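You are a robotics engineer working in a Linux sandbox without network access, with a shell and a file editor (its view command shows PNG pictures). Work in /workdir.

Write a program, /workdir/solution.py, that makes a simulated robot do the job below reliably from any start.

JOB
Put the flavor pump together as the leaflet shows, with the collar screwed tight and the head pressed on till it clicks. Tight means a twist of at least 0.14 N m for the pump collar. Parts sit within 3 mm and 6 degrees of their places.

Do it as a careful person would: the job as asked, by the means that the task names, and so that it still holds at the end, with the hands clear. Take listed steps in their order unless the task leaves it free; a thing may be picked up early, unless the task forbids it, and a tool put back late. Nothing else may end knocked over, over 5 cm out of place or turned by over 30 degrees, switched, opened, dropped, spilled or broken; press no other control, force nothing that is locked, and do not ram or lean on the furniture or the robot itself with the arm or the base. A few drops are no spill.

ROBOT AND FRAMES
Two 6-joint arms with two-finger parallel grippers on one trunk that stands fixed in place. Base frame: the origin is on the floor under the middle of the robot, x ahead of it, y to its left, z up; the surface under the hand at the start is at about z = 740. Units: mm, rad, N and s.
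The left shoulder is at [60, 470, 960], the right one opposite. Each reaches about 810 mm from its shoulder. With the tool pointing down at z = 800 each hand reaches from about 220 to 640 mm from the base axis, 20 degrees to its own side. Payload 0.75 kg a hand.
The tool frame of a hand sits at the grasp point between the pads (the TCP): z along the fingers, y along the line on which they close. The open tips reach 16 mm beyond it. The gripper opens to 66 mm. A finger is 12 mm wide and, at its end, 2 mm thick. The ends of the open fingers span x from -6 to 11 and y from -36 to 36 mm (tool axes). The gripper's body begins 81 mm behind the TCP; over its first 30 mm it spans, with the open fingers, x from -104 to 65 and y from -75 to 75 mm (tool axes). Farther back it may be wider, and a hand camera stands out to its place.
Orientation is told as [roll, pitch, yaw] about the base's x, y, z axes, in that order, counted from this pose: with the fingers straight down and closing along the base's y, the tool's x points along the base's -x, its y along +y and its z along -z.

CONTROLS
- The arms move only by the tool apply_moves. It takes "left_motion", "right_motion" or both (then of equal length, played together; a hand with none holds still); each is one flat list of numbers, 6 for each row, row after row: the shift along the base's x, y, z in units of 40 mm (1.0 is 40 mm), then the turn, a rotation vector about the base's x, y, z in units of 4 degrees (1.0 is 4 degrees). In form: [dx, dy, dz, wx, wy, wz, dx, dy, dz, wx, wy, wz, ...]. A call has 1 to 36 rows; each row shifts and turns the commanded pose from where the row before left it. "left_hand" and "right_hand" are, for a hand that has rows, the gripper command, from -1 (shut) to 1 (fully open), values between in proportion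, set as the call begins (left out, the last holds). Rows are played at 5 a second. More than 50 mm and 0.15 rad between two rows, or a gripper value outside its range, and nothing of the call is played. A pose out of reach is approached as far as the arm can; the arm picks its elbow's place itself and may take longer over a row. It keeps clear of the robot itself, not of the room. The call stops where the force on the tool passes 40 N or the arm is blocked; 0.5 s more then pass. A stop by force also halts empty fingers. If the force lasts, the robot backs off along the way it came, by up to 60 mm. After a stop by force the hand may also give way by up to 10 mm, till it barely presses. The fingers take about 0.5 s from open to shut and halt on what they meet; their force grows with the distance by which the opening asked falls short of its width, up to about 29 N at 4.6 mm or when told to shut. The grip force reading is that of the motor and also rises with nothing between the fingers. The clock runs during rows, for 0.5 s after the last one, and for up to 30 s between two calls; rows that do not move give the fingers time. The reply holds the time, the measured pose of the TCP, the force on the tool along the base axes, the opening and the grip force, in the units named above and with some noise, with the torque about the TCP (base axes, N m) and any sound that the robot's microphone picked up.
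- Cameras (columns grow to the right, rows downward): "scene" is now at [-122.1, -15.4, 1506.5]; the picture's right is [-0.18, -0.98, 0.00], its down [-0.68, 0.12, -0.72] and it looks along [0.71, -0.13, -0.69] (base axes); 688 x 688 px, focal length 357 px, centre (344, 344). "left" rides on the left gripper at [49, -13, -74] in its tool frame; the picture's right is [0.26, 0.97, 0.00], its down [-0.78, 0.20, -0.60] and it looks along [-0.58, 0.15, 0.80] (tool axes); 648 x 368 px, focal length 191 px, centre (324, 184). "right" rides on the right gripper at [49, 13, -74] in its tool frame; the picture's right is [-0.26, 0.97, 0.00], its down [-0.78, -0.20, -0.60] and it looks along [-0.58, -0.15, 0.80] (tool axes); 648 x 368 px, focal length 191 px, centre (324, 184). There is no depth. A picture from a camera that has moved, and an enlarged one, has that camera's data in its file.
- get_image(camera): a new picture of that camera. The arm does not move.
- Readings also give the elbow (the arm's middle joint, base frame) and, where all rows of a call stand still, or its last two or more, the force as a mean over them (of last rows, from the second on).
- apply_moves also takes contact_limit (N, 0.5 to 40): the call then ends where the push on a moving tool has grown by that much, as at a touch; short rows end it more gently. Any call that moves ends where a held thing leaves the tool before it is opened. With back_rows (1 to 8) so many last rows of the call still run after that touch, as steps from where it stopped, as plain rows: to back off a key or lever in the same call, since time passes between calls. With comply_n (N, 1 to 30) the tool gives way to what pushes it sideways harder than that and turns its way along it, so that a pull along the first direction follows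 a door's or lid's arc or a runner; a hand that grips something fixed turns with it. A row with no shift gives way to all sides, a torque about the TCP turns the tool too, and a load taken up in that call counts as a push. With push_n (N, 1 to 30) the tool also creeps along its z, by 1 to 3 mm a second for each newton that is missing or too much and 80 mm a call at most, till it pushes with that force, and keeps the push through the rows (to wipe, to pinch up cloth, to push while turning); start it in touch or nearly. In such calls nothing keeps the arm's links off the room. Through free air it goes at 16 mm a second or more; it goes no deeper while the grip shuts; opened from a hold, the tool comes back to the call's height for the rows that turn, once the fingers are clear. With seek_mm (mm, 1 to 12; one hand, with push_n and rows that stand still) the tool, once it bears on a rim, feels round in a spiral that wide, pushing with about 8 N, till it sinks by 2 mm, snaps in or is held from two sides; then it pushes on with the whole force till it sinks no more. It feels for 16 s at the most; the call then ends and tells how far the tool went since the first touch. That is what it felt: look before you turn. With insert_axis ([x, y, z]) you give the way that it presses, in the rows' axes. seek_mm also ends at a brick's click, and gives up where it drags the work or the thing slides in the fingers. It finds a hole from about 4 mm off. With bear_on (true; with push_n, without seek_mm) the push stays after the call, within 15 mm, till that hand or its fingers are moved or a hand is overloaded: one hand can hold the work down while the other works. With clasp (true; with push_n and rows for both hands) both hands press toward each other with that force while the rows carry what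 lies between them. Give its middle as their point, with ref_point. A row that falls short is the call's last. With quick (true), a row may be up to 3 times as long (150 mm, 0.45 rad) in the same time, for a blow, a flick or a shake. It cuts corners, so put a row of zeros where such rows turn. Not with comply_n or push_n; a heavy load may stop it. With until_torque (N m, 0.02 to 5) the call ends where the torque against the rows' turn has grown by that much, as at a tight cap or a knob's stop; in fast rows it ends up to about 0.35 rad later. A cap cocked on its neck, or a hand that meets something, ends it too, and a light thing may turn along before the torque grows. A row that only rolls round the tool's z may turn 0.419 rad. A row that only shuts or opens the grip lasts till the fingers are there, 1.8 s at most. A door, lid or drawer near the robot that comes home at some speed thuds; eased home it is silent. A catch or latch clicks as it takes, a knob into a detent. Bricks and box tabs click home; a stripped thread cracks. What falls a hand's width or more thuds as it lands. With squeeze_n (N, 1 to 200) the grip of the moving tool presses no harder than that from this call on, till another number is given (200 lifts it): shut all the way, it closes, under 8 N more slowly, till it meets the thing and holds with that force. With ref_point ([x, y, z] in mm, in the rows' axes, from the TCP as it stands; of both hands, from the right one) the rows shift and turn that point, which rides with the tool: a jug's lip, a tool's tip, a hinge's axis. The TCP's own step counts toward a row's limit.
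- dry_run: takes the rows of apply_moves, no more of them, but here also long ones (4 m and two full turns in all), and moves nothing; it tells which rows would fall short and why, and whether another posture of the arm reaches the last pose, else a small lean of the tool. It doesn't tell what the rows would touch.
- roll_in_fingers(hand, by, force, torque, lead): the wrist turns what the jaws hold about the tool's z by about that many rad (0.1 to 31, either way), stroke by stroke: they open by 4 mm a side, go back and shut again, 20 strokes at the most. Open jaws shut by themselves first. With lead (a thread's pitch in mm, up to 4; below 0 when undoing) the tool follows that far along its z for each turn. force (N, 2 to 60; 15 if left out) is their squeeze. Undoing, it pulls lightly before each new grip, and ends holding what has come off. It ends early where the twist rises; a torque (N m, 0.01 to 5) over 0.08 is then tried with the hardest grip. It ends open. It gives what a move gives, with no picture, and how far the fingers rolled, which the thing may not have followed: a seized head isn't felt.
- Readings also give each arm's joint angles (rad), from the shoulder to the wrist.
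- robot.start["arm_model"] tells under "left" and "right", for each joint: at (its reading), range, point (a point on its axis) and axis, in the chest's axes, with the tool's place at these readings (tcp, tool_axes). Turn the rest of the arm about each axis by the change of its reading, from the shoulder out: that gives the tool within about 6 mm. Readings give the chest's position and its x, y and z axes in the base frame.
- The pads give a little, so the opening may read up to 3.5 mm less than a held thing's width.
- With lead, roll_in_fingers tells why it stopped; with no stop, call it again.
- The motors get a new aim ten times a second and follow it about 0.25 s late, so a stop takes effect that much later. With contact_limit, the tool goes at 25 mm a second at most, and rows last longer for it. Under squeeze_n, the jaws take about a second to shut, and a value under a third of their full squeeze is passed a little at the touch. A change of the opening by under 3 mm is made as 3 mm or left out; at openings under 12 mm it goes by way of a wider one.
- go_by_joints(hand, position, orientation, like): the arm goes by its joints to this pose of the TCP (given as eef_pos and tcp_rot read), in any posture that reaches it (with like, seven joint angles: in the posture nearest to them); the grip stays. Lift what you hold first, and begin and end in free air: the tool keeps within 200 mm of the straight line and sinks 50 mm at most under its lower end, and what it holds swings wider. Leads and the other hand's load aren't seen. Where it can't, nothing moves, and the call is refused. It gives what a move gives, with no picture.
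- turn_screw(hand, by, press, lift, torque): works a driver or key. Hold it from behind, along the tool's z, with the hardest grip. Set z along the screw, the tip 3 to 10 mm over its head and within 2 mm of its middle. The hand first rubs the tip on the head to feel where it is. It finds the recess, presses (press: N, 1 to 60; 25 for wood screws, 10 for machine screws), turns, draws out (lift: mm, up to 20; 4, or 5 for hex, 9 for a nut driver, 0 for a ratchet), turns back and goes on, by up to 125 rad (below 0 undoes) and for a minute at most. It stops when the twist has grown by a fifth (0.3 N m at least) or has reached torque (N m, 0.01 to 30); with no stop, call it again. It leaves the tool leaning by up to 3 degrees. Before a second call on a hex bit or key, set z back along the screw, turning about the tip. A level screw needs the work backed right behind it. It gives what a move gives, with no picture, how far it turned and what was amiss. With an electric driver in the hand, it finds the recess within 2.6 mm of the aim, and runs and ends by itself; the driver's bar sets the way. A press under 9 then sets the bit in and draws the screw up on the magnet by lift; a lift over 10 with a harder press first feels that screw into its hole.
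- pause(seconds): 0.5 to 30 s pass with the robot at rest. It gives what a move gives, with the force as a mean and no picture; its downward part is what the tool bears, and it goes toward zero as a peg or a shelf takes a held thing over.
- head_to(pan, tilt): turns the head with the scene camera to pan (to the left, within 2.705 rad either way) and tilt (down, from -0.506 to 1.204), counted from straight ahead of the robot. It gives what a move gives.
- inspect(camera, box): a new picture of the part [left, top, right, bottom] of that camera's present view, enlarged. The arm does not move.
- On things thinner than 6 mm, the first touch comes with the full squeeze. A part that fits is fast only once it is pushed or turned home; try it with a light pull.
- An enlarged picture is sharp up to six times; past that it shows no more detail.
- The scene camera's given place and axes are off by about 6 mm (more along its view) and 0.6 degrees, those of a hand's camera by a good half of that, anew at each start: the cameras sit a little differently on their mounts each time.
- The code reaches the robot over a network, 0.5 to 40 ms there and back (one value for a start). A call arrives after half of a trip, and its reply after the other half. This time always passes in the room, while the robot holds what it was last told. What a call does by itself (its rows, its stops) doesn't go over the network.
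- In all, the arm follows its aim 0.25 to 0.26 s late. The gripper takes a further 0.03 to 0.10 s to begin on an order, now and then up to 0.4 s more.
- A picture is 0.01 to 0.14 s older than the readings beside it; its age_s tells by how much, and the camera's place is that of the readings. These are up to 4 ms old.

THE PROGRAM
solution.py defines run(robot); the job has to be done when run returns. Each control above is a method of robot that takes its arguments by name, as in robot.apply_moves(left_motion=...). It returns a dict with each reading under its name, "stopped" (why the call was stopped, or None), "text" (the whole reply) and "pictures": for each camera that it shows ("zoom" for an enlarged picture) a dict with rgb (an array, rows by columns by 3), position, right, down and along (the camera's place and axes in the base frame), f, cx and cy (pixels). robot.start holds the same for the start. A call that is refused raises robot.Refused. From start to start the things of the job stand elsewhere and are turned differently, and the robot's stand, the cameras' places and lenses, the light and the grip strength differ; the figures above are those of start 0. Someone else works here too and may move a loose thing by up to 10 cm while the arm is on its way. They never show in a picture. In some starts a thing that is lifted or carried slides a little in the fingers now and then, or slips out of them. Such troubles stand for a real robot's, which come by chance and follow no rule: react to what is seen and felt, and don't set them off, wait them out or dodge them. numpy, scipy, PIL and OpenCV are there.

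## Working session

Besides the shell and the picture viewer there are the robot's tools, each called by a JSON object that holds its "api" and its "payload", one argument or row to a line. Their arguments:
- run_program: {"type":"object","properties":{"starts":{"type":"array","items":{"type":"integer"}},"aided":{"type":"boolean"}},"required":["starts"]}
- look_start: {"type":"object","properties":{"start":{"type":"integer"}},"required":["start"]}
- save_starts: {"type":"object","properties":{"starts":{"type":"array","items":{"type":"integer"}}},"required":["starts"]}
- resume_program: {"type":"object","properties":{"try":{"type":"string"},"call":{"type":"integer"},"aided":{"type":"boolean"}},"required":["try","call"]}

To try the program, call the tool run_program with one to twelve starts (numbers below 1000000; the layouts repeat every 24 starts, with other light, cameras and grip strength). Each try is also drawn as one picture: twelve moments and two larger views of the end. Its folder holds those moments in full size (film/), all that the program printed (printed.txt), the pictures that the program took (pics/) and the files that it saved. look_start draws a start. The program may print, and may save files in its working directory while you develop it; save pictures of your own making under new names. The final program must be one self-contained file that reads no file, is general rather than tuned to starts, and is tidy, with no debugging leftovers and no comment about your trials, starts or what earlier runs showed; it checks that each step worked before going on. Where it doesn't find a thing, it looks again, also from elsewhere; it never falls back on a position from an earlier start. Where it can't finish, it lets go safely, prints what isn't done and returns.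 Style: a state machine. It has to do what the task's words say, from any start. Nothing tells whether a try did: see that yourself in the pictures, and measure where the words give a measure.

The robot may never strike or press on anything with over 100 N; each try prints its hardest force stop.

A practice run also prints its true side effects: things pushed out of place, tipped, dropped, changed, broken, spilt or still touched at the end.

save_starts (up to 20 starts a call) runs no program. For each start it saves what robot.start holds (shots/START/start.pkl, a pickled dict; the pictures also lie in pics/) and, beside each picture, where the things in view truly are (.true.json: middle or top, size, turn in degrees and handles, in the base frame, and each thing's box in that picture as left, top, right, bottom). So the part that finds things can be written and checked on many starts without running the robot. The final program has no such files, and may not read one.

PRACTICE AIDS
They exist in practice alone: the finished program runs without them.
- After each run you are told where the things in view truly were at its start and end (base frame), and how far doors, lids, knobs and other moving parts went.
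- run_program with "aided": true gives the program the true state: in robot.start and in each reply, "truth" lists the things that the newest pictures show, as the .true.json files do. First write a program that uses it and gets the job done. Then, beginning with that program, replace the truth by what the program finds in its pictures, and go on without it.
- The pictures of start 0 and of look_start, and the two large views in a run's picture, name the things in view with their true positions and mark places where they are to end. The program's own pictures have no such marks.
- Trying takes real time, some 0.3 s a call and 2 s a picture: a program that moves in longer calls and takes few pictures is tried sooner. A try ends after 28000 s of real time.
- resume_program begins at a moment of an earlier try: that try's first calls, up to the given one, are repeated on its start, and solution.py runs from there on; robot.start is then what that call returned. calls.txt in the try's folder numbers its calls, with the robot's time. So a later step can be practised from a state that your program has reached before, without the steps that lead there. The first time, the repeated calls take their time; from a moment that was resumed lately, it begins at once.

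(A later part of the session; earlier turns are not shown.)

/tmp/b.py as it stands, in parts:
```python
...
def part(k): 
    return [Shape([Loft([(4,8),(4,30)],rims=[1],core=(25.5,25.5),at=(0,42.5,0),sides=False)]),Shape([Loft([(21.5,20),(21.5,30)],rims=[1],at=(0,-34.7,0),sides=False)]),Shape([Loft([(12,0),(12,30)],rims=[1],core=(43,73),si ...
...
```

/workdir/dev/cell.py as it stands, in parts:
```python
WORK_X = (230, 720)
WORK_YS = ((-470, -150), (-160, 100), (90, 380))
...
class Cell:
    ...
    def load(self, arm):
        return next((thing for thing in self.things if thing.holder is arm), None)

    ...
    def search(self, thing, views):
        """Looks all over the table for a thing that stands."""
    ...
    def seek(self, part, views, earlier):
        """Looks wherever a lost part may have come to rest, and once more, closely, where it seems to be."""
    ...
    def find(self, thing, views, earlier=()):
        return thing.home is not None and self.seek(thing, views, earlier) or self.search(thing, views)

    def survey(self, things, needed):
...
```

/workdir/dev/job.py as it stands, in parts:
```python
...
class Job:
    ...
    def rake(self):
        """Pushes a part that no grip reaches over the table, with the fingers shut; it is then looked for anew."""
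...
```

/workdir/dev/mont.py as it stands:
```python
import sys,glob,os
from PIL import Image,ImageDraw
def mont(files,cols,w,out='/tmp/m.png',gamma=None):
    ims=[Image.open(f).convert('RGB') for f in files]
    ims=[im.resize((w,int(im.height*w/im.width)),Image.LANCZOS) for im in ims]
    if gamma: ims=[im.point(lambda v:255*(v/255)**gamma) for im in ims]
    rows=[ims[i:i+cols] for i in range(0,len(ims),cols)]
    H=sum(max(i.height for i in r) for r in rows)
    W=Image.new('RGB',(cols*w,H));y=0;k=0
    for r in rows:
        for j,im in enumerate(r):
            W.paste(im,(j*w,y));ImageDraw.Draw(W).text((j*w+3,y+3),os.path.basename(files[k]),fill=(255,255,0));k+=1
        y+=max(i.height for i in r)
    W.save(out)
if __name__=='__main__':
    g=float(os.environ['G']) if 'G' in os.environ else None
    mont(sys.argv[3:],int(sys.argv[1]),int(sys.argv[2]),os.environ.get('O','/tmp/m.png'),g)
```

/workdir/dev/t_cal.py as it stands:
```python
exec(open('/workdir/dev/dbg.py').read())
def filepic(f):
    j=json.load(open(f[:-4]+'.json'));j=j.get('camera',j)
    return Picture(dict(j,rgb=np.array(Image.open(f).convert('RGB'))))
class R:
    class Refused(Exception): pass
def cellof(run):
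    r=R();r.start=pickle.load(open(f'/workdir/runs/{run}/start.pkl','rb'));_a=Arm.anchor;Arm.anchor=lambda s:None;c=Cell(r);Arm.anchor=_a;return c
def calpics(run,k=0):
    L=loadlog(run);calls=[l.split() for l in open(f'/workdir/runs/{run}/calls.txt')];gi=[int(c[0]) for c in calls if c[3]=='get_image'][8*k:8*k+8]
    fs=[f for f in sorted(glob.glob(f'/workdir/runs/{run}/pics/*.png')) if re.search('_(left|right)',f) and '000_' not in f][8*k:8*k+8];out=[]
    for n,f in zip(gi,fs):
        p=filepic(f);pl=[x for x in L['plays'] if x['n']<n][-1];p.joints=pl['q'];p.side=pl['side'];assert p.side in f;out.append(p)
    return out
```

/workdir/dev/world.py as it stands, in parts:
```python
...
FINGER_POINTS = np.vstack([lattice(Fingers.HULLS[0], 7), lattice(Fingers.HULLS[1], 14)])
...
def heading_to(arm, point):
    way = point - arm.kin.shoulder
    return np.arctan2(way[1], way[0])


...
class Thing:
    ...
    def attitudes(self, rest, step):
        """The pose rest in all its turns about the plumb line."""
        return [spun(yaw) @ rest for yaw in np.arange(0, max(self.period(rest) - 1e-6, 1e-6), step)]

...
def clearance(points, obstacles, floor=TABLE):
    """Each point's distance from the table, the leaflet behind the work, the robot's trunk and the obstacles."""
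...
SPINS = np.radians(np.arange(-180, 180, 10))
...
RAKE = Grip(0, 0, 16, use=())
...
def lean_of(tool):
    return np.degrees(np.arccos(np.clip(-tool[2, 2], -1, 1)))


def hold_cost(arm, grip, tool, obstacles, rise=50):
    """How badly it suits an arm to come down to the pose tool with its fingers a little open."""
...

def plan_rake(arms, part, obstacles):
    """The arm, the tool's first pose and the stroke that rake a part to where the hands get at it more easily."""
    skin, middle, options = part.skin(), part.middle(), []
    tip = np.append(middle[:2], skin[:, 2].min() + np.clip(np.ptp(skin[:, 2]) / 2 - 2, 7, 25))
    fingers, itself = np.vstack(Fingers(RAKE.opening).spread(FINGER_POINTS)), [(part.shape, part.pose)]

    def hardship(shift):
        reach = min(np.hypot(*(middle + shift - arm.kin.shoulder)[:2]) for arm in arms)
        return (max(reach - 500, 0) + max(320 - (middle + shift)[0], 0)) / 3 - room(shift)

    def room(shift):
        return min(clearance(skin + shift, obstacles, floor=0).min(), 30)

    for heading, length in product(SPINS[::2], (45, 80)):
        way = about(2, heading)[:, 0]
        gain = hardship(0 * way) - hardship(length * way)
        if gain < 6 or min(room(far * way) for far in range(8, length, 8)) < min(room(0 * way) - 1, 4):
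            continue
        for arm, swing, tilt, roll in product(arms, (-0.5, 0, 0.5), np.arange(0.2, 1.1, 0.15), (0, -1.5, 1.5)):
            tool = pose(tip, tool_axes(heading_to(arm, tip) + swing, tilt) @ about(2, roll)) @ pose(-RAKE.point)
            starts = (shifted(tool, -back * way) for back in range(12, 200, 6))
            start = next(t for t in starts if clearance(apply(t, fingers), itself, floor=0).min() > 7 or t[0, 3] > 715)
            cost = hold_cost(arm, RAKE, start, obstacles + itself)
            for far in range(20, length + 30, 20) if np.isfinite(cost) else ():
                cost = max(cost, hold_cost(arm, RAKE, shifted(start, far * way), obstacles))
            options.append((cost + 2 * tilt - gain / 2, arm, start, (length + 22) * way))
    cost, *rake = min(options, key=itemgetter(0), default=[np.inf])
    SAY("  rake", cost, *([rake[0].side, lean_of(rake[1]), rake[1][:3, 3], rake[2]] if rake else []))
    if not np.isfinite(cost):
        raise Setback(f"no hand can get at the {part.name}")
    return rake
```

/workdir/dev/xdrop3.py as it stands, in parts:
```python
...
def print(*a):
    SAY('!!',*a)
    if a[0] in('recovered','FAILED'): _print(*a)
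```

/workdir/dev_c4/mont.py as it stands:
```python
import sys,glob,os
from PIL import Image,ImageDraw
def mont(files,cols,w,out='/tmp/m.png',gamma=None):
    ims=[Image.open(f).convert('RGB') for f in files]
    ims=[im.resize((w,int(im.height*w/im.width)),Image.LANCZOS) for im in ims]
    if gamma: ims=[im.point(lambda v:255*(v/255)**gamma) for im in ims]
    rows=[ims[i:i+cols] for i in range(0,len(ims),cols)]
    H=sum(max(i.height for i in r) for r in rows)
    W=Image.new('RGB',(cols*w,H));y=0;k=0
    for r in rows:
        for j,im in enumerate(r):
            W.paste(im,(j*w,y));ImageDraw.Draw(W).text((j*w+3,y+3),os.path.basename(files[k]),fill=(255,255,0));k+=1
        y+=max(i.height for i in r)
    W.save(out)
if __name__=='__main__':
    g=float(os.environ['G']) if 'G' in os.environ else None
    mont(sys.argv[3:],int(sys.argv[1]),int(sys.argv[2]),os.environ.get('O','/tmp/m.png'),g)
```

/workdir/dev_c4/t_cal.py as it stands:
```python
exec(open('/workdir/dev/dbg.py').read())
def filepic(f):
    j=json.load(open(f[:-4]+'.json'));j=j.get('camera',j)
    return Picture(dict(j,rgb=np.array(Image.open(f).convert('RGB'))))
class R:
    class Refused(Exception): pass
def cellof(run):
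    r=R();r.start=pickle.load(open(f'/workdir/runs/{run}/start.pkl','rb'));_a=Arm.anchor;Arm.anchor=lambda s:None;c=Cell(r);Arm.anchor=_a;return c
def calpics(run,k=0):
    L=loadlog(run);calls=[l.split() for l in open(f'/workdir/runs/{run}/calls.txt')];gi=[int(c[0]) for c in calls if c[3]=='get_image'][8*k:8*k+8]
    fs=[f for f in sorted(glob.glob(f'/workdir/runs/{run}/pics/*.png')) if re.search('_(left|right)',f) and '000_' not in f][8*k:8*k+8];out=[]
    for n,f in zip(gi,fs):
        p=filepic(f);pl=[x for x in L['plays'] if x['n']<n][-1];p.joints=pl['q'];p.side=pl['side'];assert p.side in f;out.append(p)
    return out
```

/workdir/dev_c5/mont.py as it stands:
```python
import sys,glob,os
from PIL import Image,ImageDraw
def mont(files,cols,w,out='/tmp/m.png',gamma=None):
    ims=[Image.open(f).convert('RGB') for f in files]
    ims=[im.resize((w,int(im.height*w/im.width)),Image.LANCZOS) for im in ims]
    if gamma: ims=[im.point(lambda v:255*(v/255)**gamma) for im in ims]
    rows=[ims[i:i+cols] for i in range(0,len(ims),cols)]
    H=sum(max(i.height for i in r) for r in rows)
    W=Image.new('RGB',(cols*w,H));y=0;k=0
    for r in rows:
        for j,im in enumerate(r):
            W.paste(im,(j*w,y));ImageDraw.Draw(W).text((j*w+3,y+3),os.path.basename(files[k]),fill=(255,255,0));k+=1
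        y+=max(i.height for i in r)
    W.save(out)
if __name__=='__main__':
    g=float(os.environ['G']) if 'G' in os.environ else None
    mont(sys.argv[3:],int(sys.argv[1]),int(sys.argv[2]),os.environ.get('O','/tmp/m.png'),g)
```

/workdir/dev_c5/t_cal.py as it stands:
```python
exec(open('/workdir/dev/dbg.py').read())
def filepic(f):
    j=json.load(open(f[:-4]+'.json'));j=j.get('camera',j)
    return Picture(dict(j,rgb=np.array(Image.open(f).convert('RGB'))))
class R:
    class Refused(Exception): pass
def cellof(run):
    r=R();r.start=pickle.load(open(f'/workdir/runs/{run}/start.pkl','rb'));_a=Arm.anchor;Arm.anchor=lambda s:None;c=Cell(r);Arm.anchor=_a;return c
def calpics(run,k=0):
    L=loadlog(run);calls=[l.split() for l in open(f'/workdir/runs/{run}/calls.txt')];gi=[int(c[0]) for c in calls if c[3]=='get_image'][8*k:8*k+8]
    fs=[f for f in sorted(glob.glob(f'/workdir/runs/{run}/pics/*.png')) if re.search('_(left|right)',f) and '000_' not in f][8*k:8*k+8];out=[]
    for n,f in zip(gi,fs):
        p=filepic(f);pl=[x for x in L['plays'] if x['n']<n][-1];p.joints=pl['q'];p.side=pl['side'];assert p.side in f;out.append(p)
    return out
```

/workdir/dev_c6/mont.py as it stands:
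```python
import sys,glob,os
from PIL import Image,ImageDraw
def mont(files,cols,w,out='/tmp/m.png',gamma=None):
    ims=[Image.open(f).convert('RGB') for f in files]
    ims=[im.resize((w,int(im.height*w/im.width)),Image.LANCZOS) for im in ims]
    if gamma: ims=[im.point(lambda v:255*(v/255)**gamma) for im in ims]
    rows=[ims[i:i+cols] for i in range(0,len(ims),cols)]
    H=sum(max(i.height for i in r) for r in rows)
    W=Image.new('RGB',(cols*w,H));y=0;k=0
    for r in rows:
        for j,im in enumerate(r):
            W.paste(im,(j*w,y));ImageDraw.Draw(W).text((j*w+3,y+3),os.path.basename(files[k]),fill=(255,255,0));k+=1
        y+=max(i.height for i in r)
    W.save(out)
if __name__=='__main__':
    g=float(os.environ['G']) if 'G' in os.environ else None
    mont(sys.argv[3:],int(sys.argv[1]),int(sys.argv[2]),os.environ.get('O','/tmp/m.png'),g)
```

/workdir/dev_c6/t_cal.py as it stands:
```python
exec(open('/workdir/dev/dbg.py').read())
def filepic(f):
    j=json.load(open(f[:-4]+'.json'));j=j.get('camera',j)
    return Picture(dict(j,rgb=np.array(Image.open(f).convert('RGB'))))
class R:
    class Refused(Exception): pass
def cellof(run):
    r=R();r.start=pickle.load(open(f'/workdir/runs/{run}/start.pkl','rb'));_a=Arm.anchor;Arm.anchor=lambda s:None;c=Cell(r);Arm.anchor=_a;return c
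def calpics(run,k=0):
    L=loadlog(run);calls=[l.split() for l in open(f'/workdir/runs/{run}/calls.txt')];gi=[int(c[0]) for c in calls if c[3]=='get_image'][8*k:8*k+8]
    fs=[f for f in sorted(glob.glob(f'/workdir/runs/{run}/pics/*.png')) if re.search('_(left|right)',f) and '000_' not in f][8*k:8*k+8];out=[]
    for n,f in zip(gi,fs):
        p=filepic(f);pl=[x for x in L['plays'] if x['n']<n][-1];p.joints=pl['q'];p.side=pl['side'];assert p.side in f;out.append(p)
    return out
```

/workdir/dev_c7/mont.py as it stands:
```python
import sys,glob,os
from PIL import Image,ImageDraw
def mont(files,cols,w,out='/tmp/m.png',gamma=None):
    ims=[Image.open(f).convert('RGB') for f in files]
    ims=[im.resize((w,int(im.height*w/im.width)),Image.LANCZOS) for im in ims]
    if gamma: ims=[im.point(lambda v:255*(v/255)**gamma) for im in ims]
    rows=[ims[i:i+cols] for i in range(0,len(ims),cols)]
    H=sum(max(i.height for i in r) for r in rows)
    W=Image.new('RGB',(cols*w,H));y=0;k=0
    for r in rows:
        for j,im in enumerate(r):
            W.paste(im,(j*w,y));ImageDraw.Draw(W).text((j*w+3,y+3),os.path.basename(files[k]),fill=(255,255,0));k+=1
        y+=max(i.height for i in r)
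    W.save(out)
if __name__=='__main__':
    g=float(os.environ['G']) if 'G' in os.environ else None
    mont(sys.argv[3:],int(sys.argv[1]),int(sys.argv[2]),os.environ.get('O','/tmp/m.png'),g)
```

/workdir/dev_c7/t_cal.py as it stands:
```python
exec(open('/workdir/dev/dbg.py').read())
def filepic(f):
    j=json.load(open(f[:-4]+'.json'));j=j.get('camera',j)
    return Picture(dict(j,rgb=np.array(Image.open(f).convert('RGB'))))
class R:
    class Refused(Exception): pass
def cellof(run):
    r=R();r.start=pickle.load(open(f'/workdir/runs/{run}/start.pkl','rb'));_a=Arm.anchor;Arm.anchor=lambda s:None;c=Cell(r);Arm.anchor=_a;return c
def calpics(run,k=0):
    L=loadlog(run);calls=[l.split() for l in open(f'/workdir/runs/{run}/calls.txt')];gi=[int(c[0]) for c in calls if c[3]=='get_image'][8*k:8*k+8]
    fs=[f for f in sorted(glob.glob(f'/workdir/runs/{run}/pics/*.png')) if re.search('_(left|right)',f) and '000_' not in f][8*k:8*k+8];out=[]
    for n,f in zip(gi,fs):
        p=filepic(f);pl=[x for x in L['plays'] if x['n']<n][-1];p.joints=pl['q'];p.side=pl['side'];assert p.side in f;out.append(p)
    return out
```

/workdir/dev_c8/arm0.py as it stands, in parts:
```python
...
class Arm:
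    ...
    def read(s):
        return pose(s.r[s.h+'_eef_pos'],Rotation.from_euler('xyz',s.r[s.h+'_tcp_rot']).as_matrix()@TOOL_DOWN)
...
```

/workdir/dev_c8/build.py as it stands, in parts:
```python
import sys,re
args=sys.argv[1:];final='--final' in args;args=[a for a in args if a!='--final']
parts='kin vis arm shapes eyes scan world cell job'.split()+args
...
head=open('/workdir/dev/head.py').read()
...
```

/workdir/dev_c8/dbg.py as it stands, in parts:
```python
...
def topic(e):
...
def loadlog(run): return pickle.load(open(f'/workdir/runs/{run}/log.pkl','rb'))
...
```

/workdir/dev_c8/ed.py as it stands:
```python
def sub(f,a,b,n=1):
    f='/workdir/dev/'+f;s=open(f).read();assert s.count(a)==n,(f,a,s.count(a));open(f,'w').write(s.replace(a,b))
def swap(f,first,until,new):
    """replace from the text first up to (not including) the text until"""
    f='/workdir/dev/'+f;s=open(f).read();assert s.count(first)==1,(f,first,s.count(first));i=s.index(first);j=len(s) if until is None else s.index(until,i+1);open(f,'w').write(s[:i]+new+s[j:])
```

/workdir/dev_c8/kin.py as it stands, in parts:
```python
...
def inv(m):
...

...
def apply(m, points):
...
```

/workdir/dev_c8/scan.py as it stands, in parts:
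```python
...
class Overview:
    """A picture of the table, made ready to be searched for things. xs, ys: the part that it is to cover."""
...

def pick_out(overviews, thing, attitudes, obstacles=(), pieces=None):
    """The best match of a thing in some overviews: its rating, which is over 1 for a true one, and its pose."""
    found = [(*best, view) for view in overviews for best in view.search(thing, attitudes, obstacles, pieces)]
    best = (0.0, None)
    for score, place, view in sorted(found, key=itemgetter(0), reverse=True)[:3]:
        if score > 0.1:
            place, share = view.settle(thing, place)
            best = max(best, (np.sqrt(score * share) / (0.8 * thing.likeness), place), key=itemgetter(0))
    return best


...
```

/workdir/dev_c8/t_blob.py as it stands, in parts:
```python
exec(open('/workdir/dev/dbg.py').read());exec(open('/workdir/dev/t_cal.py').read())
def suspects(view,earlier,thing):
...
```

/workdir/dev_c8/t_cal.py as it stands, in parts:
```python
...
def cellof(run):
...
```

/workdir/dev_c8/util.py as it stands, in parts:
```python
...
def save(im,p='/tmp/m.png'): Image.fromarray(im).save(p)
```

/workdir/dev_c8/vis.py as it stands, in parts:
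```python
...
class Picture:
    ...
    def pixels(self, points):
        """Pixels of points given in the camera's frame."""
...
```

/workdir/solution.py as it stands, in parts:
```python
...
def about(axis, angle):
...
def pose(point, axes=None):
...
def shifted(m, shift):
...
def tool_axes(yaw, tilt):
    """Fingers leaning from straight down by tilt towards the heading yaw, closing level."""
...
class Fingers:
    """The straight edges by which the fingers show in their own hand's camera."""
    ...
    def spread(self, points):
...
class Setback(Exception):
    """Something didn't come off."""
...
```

```bash
cd /workdir; grep -E "stop right" runs/043_start242/say.txt | cut -c110-330; for s in 242 247; do echo "== $s"; sed -n 3,16p runs/043_start$s/say.txt | cut -c1-140; done; for s in 227 228 229 243 245 248 249; do echo "== $s"; sed -n '/drop ball/,$p' runs/043_start$s/say.txt | grep -E "drop ball|truth ball|made out|!! S|heard|found|rake" | cut -c1-110 | awk '!s[$0]++' | head -9; done
```

```text
 from after the stop); the commanded pose is now the measured one  [ 433.13 -197.35  867.36] 34.5
ured one  [ 531.09 -183.43  847.95] 0.0
== 242
SURVEY jar call 28 t 70 cpu 6 MB 249
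PICK jar call 31 t 70 cpu 11 MB 249
  plan jar left 4.5 45.0 100 [  0.   0.   1. 340.   0. 740.]
    0 jar [0.15] [ 1.1 -3.3 -1.2 -0.2  0.3 -3.8]
!! Setback: the jar isn't where it was
RECOVER jar call 35 t 87 cpu 13 MB 249
SURVEY jar call 37 t 88 cpu 13 MB 249
  made out 1 jar [719. 141. 760.] None []
   truth jar [728.0, 161.0, 792.0] [740.0, 845.0] -93.0 0 @ 50
  made out 2 jar [656.  90. 760.] None []
   truth jar [728.0, 161.0, 792.0] [740.0, 845.0] -93.0 0 @ 59
  made out 3 jar [652.4 111.4 792.5] None []
   truth jar [728.0, 161.0, 792.0] [740.0, 845.0] -93.0 0 @ 69
  found jar 1.03 [714.15 152.61 740.  ] 6.78
== 247
SURVEY jar call 28 t 70 cpu 6 MB 249
PICK jar call 31 t 70 cpu 11 MB 249
  plan jar left 5.35 50.0 100 
    0 jar [0.2] [ 1.9 16.4 -3.2 -0.  -0.3  1.4]
!! Setback: the jar isn't where it was
RECOVER jar call 35 t 85 cpu 12 MB 249
SURVEY jar call 37 t 87 cpu 12 MB 249
  made out 1 jar [617. 171. 760.] [608.99 166.61 794.61] [(64, 0, 166, 87)]
   truth jar [604.0, 162.0, 792.0] [740.0, 845.0] -106.0 0 @ 50
  made out 2 jar [608.99 166.61 794.61] [609.07 166.89 793.87] [(169, 0, -131, 25)]
   truth jar [604.0, 162.0, 792.0] [740.0, 845.0] -106.0 0 @ 60
PICK jar call 60 t 158 cpu 53 MB 255
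  plan jar left 4.69 44.94 100 
    3 jar [0.53] [-0.7 -1.2  0.6  0.1 -0.2  0.7]
== 227
  drop ball 0.67 [ 641.99 -140.87  860.12] 114.21
   heard: thud call 993
!! Setback: dropped ball
  made out 70 ball [ 632. -139.  760.] [ 642.72 -140.29  746.63] [(25, 0, -47, 47)]
   truth ball [634.0, -139.0, 746.0] [738.0, 754.0] -54.0 15 @ 1012
  made out 71 ball [ 642.72 -140.29  746.63] [ 642.46 -140.46  746.63] [(22, 0, -55, 55)]
   truth ball [634.0, -139.0, 746.0] [738.0, 754.0] -54.0 15 @ 1022
!! Setback: no grip reaches the ball
  rake inf left 11.46 [ 666.15 -139.28  763.71] [-102.   -0.    0.]
== 228
  drop ball 0.13 [ 632.08 -369.14  831.69] 85.8
!! Setback: dropped ball
  made out 137 ball [ 656. -377.  760.] None []
   truth ball [918.0, -385.0, 746.0] [739.0, 753.0] -80.0 87 @ 1659
  made out 138 ball [ 587. -362.  760.] [ 614.06 -391.82  742.34] [(10, 0, 63, 26)]
  made out 139 ball [ 614.06 -391.82  742.34] [ 636.   -368.72  770.89] [(25, 0, 2, 4)]
!! Setback: the fingers didn't get down round the ball
  made out 142 ball [ 578. -302.  760.] None []
   truth ball [918.0, -385.0, 746.0] [739.0, 753.0] -80.0 87 @ 1721
== 229
  drop ball 0.06 [ 566.52 -368.46  828.25] 83.05
!! Setback: dropped ball
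  made out 124 ball [ 719. -326.  760.] None []
   truth ball [732.0, -331.0, 746.0] [736.0, 756.0] -101.0 52 @ 1582
  made out 125 ball [ 587. -380.  760.] None []
   truth ball [732.0, -331.0, 746.0] [736.0, 756.0] -101.0 52 @ 1592
  made out 126 ball [ 626. -212.  760.] None []
   truth ball [732.0, -331.0, 746.0] [736.0, 756.0] -101.0 52 @ 1602
  made out 127 ball [ 596. -296.  760.] None []
== 243
  drop ball 0.17 [ 580.64 -338.88  854.04] 108.86
!! Setback: dropped ball
  made out 78 ball [ 683. -164.  760.] [ 689.91 -166.64  749.93] [(20, 0, -42, 42)]
   truth ball [694.0, -159.0, 746.0] [736.0, 756.0] 172.0 41 @ 1037
  made out 79 ball [ 689.91 -166.64  749.93] [ 691.18 -164.21  747.65] [(22, 0, -74, 74)]
   truth ball [694.0, -159.0, 746.0] [736.0, 756.0] 172.0 41 @ 1046
  made out 80 plunger [ 680. -152.  760.] [ 686.01 -364.4   748.11] [(3, 91, 101, 89)]
  made out 81 plunger [ 686.01 -364.4   748.11] [ 687.66 -362.09  746.73] [(168, 93, 100, 89)]
!! Setback: no grip reaches the ball
== 245
  drop ball 0.26 [ 553.51 -338.39  848.64] 103.48
!! Setback: dropped ball
  made out 80 ball [ 575. -347.  760.] None []
   truth ball [561.0, -333.0, 776.0] [770.0, 782.0] -107.0 0 @ 1054
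  made out 81 ball [ 509. -326.  760.] [ 526.16 -350.44  744.73] [(10, 0, 81, 8)]
  made out 82 ball [ 526.16 -350.44  744.73] [ 526.57 -348.73  743.14] [(29, 0, -30, 30)]
!! Setback: the fingers missed the ball
  made out 85 ball [ 710. -209.  760.] None []
  made out 86 ball [ 629. -191.  760.] [ 610.05 -187.03  778.83] [(15, 0, 94, 85)]
== 248
  drop ball 0.43 [ 615.26 -257.67  857.  ] 111.29
   heard: thud call 948
!! Setback: dropped ball
  made out 72 ball [ 644. -365.  760.] [ 619.98 -355.    772.39] [(42, 0, -33, 55)]
   truth ball [613.0, -219.0, 746.0] [736.0, 756.0] -41.0 51 @ 967
  made out 73 ball [ 619.98 -355.    772.39] [ 619.95 -354.68  771.92] [(50, 0, -12, 34)]
   truth ball [613.0, -219.0, 746.0] [736.0, 756.0] -41.0 51 @ 977
!! Setback: the fingers didn't get down round the ball
  made out 76 ball [ 619.74 -354.8   771.95] None []
== 249
  drop ball 0.62 [ 614.05 -155.51  867.31] 121.57
   heard: thud call 951
!! Setback: dropped ball
  made out 69 ball [ 602. -154.  760.] [ 615.17 -154.19  746.52] [(13, 0, -72, 72)]
   truth ball [614.0, -162.0, 746.0] [737.0, 755.0] -59.0 24 @ 970
  made out 70 ball [ 615.17 -154.19  746.52] None []
   truth ball [614.0, -162.0, 746.0] [737.0, 755.0] -59.0 24 @ 980
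  made out 71 ball [ 605. -341.  760.] [ 588.53 -332.85  772.29] [(16, 0, 56, 43)]
   truth ball [614.0, -162.0, 746.0] [737.0, 755.0] -59.0 24 @ 990
```

```bash
cd /workdir; python3 - <<'EOF'
import glob,json,re,os,pickle
seen=set()
for k in range(14):
    T={}
    for f in glob.glob(f'shots/{k}/pics/*.true.json'):
        j=json.load(open(f));j=j if isinstance(j,list) else j['things'];T.update({t['name']:t for t in j})
    l=T.get('flavor pump leaflet')
    if l: print(k,{a:l[a] for a in l if a not in('name','box','handles')})
print()
for f in sorted(glob.glob('runs/0[2-4]*/say.txt')):
    L=open(f).read().split('\n')
    for i,l in enumerate(L):
        if "isn't where it was" in l and not any('dropped' in x or 'slipped' in x for x in L[max(0,i-25):i]):
            tr=[x for x in L[i:i+14] if 'truth' in x or 'found' in x][:1]
            print(f[5:-8],l[12:40],tr[0][3:60] if tr else '')
EOF
```

```text
3 {'centre': [798.0, -130.0, 873.0], 'size': [420.0, 193.0, 265.0], 'yaw': -93.0, 'tilt': 0, 'foot_top_z': [740.0, 1005.0]}

026_start24 the drying block isn't where 
026_start24 the drying block isn't where 
026_start24 the drying block isn't where 
026_start24 the drying block isn't where 
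026_start24 the drying block isn't where 
026_start24 the drying block isn't where 
026_start24 the drying block isn't where 
026_start24 the drying block isn't where 
026_start30 the spring isn't where it wa 
026_start34 the spring isn't where it wa 
026_start35 the jar isn't where it was ound jar 1.06 [580.82 111.03 740.  ] 19.11
026_start35 the jar isn't where it was ound jar 1.06 [580.82 111.03 740.  ] 19.11
026_start35 the jar isn't where it was 
026_start35 the jar isn't where it was 
026_start35 the jar isn't where it was 
026_start35 the jar isn't where it was 
027_start48 drying block isn't where it  truth spring [607.0, -246.0, 781.0] [762.0, 800.0] -72.0 
027_start48 collar isn't where it was truth collar [499.0, 206.0, 757.0] [740.0, 775.0] -109.0 
027_start49 collar isn't where it was truth collar [559.0, 247.0, 757.0] [740.0, 774.0] -143.0 
027_start49 cup isn't where it was truth cup [470.0, 86.0, 766.0] [740.0, 792.0] -72.0 0 @ 3
027_start55 drying block isn't where it  truth spring [589.0, -264.0, 781.0] [762.0, 800.0] -79.0 
027_start57 cup isn't where it was truth cup [351.0, 48.0, 766.0] [740.0, 792.0] -108.0 0 @ 
028_start73 the jar isn't where it was ound jar 1.88 [579.51  58.37 740.  ] 12.65
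028_start74 the jar isn't where it was ound jar 1.92 [294.85  62.65 740.  ] 10.89
028_start77 the cup isn't where it was ound cup 1.33 [401.77 196.09 740.  ] 0.0
028_start82 the cup isn't where it was ound cup 1.35 [510.83 204.73 740.  ] 0.0
029_start100 the jar isn't where it was truth jar [688.0, 181.0, 792.0] [740.0, 845.0] -76.0 0 @ 
030_start120 the jar isn't where it was truth jar [594.0, 40.0, 822.0] [770.0, 875.0] -87.0 0 @ 1
030_start120 the jar isn't where it was truth jar [594.0, 40.0, 822.0] [770.0, 875.0] -87.0 0 @ 1
030_start120 the jar isn't where it was truth jar [594.0, 40.0, 822.0] [770.0, 875.0] -87.0 0 @ 1
030_start120 the jar isn't where it was truth jar [594.0, 40.0, 822.0] [770.0, 875.0] -87.0 0 @ 2
030_start120 the jar isn't where it was truth jar [594.0, 40.0, 822.0] [770.0, 875.0] -87.0 0 @ 2
030_start120 the jar isn't where it was 
030_start122 the jar isn't where it was truth jar [612.0, 65.0, 792.0] [740.0, 845.0] -80.0 0 @ 5
030_start123 the jar isn't where it was truth jar [547.0, 122.0, 768.0] [740.0, 796.0] -94.0 90 @
030_start123 the jar isn't where it was truth jar [617.0, 98.0, 768.0] [740.0, 796.0] -94.0 90 @ 
030_start124 the jar isn't where it was truth jar [656.0, 211.0, 792.0] [740.0, 845.0] -66.0 0 @ 
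032_start129 the head isn't where it was truth head [448.0, -358.0, 754.0] [740.0, 768.0] 34.0 0 @
032_start78 the head isn't where it was truth head [411.0, -238.0, 754.0] [740.0, 768.0] -14.0 0 
036_start172 the jar isn't where it was truth jar [682.0, 137.0, 792.0] [740.0, 845.0] -68.0 0 @ 
036_start177 the ball isn't where it was truth ball [618.0, -263.0, 746.0] [738.0, 754.0] -97.0 15
036_start177 the ball isn't where it was 
039_start223 the head isn't where it was truth head [372.0, -365.0, 754.0] [740.0, 768.0] -36.0 0 
040_start203 the collar isn't where it wa truth collar [270.0, 99.0, 757.0] [740.0, 774.0] -56.0 0 
040_start205 the head isn't where it was truth head [310.0, 332.0, 754.0] [740.0, 768.0] -11.0 0 @
040_start218 the dose ring isn't where it truth dose ring [404.0, -184.0, 747.0] [740.0, 754.0] -77
040_start222 the jar isn't where it was truth jar [631.0, -6.0, 792.0] [740.0, 845.0] -70.0 0 @ 5
043_start228 the ball isn't where it was truth ball [918.0, -385.0, 746.0] [739.0, 753.0] -80.0 87
043_start242 the jar isn't where it was truth jar [728.0, 161.0, 792.0] [740.0, 845.0] -93.0 0 @ 
043_start243 the jar isn't where it was truth jar [290.0, 99.0, 792.0] [740.0, 845.0] 8.0 0 @ 238
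043_start247 the jar isn't where it was truth jar [604.0, 162.0, 792.0] [740.0, 845.0] -106.0 0 @
043_start248 the ball isn't where it was truth ball [613.0, -219.0, 746.0] [736.0, 756.0] -41.0 51
043_start248 the ball isn't where it was truth ball [613.0, -219.0, 746.0] [736.0, 756.0] -41.0 51
043_start248 the ball isn't where it was 
```

```bash
cd /workdir; sed -n 16,24p runs/043_start242/say.txt | cut -c1-140; python3 dev/mont.py 3 520 shots/2/pics/*scene.png shots/7/pics/*scene.png shots/8/pics/*scene.png runs/043_start242/v/001_seek.jpg 2>&1 | tail -1
```

```text
  found jar 1.03 [714.15 152.61 740.  ] 6.78
PICK jar call 69 t 207 cpu 92 MB 256
  plan jar left 9.32 55.0 100 [  0.   0.   1. 340.   0. 740.]
    4 jar [0.38] [ 7.8  1.1  3.3  0.4  0.1 -6.7]
    5 jar [0.38 0.48] [ 0.6  0.2 -0.6  0.4  0.6 -1. ]
  gripped [ 0.19 -1.3   2.33] 34.5
SET_DOWN jar call 106 t 275 cpu 95 MB 256
    6 jar [0.5] [ 6.3  0.3 -1.1 -0.1 -1.3 -2.1]
SURVEY jar call 124 t 302 cpu 96 MB 256
```

View /tmp/m.png

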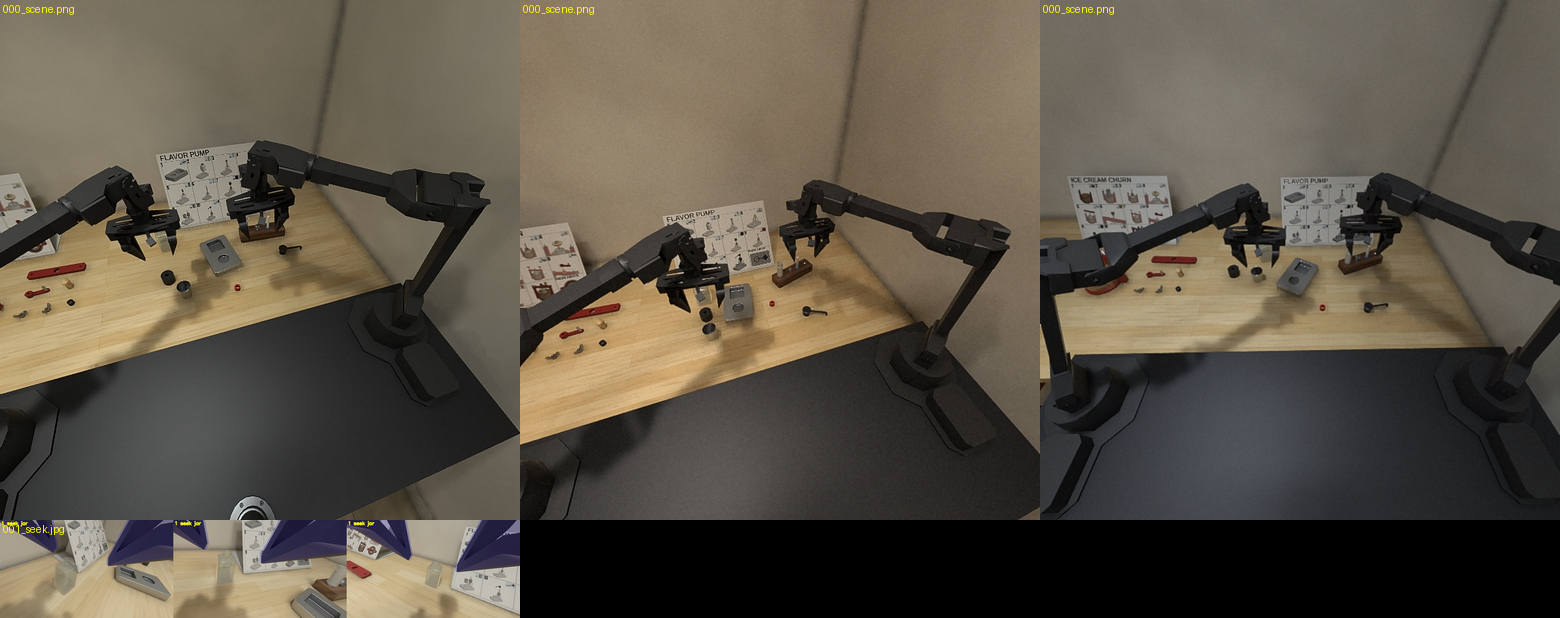

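```bash
cd /workdir/dev; cat > /tmp/lf.py <<'EOF'
exec(open('/workdir/dev/t_cal.py').read())
ims=[]
for run in ['043_start247','043_start242','043_start248','043_start227','043_start226','043_start249','043_start243','043_start228']:
    L=[e for e in loadlog(run)['log'] if e['tag']=='overview'][6:9];acc=np.zeros((300,900,3),np.uint8)
    for e in L:
        p=topic(e);x,y=np.meshgrid(np.arange(850,550,-1.),np.arange(450,-450,-1.),indexing='ij')
        px=p.pixels(apply(inv(p.pose),np.dstack([x,y,np.full(x.shape,740.)]).reshape(-1,3))).reshape(300,900,2).astype(np.float32)
        im=cv2.remap(p.rgb,px[...,0],px[...,1],cv2.INTER_LINEAR);acc=np.where(im.sum(2,keepdims=True)>0,im,acc)
    acc=(255*(acc/255.)**.7).astype(np.uint8)
    for X,c in((720,(255,0,0)),(745,(0,0,255))): acc[850-X,::3]=c
    cv2.putText(acc,run,(4,290),0,.7,(255,255,0),2);ims.append(acc)
save(cv2.resize(np.vstack([np.hstack(ims[i:i+2]) for i in range(0,8,2)]),None,fx=.8,fy=.8,interpolation=cv2.INTER_AREA))
EOF
python3 /tmp/lf.py
```

```text
(no output)
```

View /tmp/m.png

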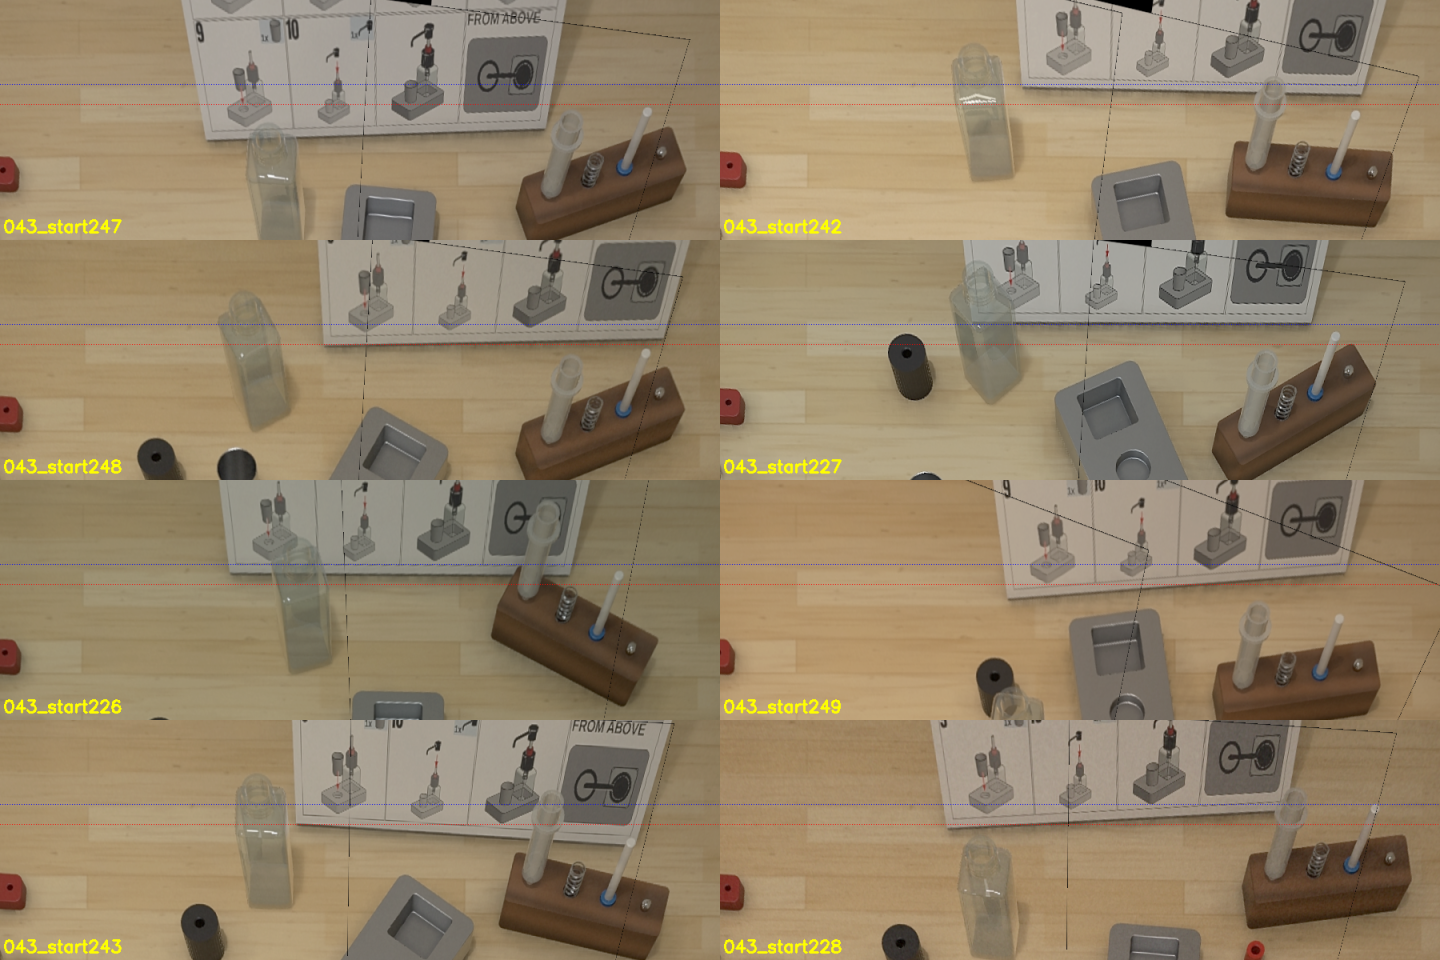

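```bash
cd /workdir/dev; sed -i 's/^WORK_X = (230, 720)/WORK_X = (230, 745)/' cell.py; cat > /tmp/fs.py <<'EOF'
exec(open('/workdir/dev/t_cal.py').read())
for run in sys.argv[1:]:
    c=cellof(run);L=[e for e in loadlog(run)['log'] if e['tag']=='overview'][6:9]
    views=[Overview(topic(e),WORK_X,e['args'][1]) for e in L];out=[]
    for t in c.things:
        att=t.attitudes(np.eye(4),np.radians(5))
        r,p=pick_out(views,t,att)
        far=[pick_out([v],t,att,pieces=[((705,745),v.pieces[0][1])])[0] for v in views]
        out.append('%s %.1f/%.1f'%(t.name.split()[-1][:4],r,max(far)))
    print(run[-3:],' '.join(out),flush=True)
EOF
(python3 /tmp/fs.py 043_start247 043_start242 043_start248 043_start227 043_start245 > /tmp/a.txt 2>&1 &); python3 /tmp/fs.py 043_start226 043_start249 043_start243 043_start228 043_start229 > /tmp/b.txt 2>&1; sleep 8; cat /tmp/a.txt /tmp/b.txt
```

```text
247 stan 1.9/0.8 bloc 1.7/0.3 coll 1.7/0.6 head 1.5/0.7 ring 1.5/0.0 jar 1.8/0.6 cup 1.4/0.8 barr 1.7/0.7 ball 2.3/1.7 spri 2.6/2.1 plun 0.9/0.7
242 stan 1.8/0.7 bloc 1.7/0.4 coll 1.7/0.4 head 1.5/0.4 ring 1.4/0.0 jar 1.6/0.8 cup 1.5/0.8 barr 1.6/0.7 ball 2.1/1.6 spri 2.6/1.9 plun 0.9/0.9
248 stan 1.8/0.6 bloc 1.7/0.5 coll 1.7/0.4 head 1.5/0.4 ring 1.4/0.0 jar 1.6/0.7 cup 1.3/0.7 barr 1.7/0.7 ball 2.2/1.7 spri 2.6/2.0 plun 0.9/0.9
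227 stan 1.7/0.6 bloc 1.8/0.6 coll 1.6/0.5 head 1.5/0.4 ring 1.4/0.0 jar 1.4/0.7 cup 1.4/0.7 barr 1.7/0.7 ball 2.2/1.7 spri 2.5/2.2 plun 0.7/0.6
245 stan 1.8/0.7 bloc 1.6/0.0 coll 1.7/0.6 head 1.5/0.5 ring 1.4/0.0 jar 1.9/0.6 cup 1.4/0.9 barr 1.7/0.7 ball 2.1/1.8 spri 2.5/2.1 plun 0.8/0.8
226 stan 1.9/0.6 bloc 1.6/0.5 coll 1.7/0.4 head 1.6/0.0 ring 1.4/0.0 jar 1.4/0.7 cup 1.4/0.9 barr 1.7/0.8 ball 2.2/1.4 spri 2.3/2.7 plun 0.7/0.9
249 stan 1.8/0.7 bloc 1.7/0.5 coll 1.3/0.4 head 1.5/0.4 ring 1.5/0.0 jar 1.8/0.6 cup 1.4/0.8 barr 1.8/0.7 ball 2.2/2.0 spri 2.6/1.8 plun 0.9/0.9
243 stan 1.8/0.7 bloc 1.6/0.5 coll 1.7/0.6 head 1.5/0.6 ring 1.5/0.0 jar 1.7/0.7 cup 1.4/0.8 barr 1.4/0.8 ball 1.9/1.7 spri 2.2/2.1 plun 0.8/0.8
228 stan 1.8/0.7 bloc 1.6/0.5 coll 1.7/0.4 head 1.4/0.3 ring 1.4/0.0 jar 1.6/0.7 cup 1.4/0.8 barr 1.6/0.8 ball 2.1/1.7 spri 2.5/1.9 plun 0.9/0.8
229 stan 1.9/0.8 bloc 1.6/0.0 coll 1.8/0.7 head 1.5/0.7 ring 1.5/0.0 jar 1.5/0.6 cup 1.4/0.8 barr 1.8/0.8 ball 2.0/2.0 spri 2.8/2.3 plun 1.0/1.0
```

```bash
cd /workdir/dev; python3 - <<'EOF'
exec(open('/workdir/dev/ed.py').read())
sub('cell.py','''        return thing.home is not None and self.seek(thing, views, earlier) or self.search(thing, views)
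''','''        """Seeks a thing that was lost, and else searches for it; the parts from the block are too slight for that."""
        if thing.home is not None and self.seek(thing, views, earlier):
            return True
        return thing not in self.wells and self.search(thing, views)
''')
swap('world.py','def plan_rake(',None,'''def plan_rake(arms, part, obstacles):
    """The arm, the tool's first pose and the stroke that rake a part to where the hands get at it more easily."""
    skin, middle, itself = part.skin(), part.middle(), [(part.shape, part.pose)]
    tip = np.append(middle[:2], skin[:, 2].min() + np.clip(np.ptp(skin[:, 2]) / 2 - 2, 7, 25))
    fingers, options = np.vstack(Fingers(RAKE.opening).spread(FINGER_POINTS)), []

    def room(shift):
        return min(clearance(skin + shift, obstacles, floor=0).min(), 30)

    def hardship(shift):
        reach = min(np.hypot(*(middle + shift - arm.kin.shoulder)[:2]) for arm in arms)
        return (max(reach - 500, 0) + max(320 - (middle + shift)[0], 0)) / 3 - room(shift)

    def behind(tool, way):
        starts = [shifted(tool, -back * way) for back in range(12, 150, 6)]
        return next((t for t in starts if clearance(apply(t, fingers), itself, floor=0).min() > 7), starts[-1])

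    for heading, length in product(SPINS[::2], (45, 80)):
        way = about(2, heading)[:, 0]
        gain = hardship(0) - hardship(length * way)
        if gain < 6 or min(room(far * way) for far in range(8, length, 8)) < min(room(0) - 1, 4):
            continue
        for arm, swing, tilt, roll in product(arms, (-0.5, 0, 0.5), np.arange(0.2, 1.1, 0.15), (0, -1.5, 1.5)):
            axes = tool_axes(heading_to(arm, tip) + swing, tilt) @ about(2, roll)
            start = behind(pose(tip, axes) @ pose(-RAKE.point), way)
            cost = hold_cost(arm, RAKE, start, obstacles + itself)
            for far in range(20, length + 30, 20) if np.isfinite(cost) else ():
                cost = max(cost, hold_cost(arm, RAKE, shifted(start, far * way), obstacles))
            options.append((cost + 2 * tilt - gain / 2, arm, start, (length + 22) * way))
    cost, *rake = min(options, key=itemgetter(0), default=[np.inf])
    SAY("  rake", cost, *([rake[0].side, lean_of(rake[1]), rake[1][:3, 3], rake[2]] if rake else []))
    if not np.isfinite(cost):
        raise Setback(f"no hand can get at the {part.name}")
    return rake
''')
EOF
python3 t_rake.py; grep -h -A4 "^  rake [-0-9]" ../runs/043*/say.txt | cut -c1-130 | head -40; python3 build.py --final; cd ..; awk 'length>120{print FILENAME": "FNR": "length}' solution.py; wc -l solution.py; python3 - <<'EOF'
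import ast,re,collections
s=open('/workdir/solution.py').read();t=ast.parse(s)
defs=[n.name for n in ast.walk(t) if isinstance(n,(ast.FunctionDef,ast.ClassDef))]+[x.id for n in t.body if isinstance(n,ast.Assign) for y in n.targets for x in ast.walk(y) if isinstance(x,ast.Name)]+[a.asname or a.name for n in t.body if isinstance(n,(ast.Import,ast.ImportFrom)) for a in n.names]
print([d for d in set(defs) if len(re.findall(r'\b'+d+r'\b',s))<2])
attrs=collections.Counter(n.attr for n in ast.walk(t) if isinstance(n,ast.Attribute) and isinstance(n.ctx,ast.Load))
print({n.attr for n in ast.walk(t) if isinstance(n,ast.Attribute) and isinstance(n.ctx,ast.Store) and not attrs[n.attr]})
for f in ast.walk(t):
    if isinstance(f,ast.FunctionDef):
        st={n.id for n in ast.walk(f) if isinstance(n,ast.Name) and isinstance(n.ctx,ast.Store)}|{a.arg for a in f.args.args}
        ld={n.id for n in ast.walk(f) if isinstance(n,ast.Name) and isinstance(n.ctx,ast.Load)}
        if st-ld-{'_','self'}: print(f.name,st-ld-{'_','self'})
EOF
cp solution.py cand_044.py; cp final_037.py solution.py
```

```text
  rake 3.84 left 37.24 [670.13 172.02 776.3 ] [-62.96 -22.92   0.  ]
040_start224 [594.74 137.88 767.13] 1s [ 0.44  1.03  0.98  0.14  0.48 -1.7 ]
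  then (np.float64(10.091618409266866), 'left', 55)
  rake 13.39 left 28.65 [480.75  34.18 777.52] [102.   0.   0.]
040_start241 [535.64  30.52 765.42] 3s [ 0.81  0.83  1.33 -0.05  0.47 -1.36]
  then (np.float64(15.628967194864156), 'left', 17)
  rake -5.67 left 45.84 [681.48 258.82 775.32] [-51.    88.33   0.  ]
040_start205 [668.08 304.98 764.11] 4s [ 0.49  1.01  1.11 -1.03  0.58 -0.05]
  then (np.float64(2.7154948809562303), 'left', 40)
2179 solution.py
['insert', 'screw', 'press', 'finish', 'pick', '__call__', 'check']
set()
edges {'step', 'eye'}
```

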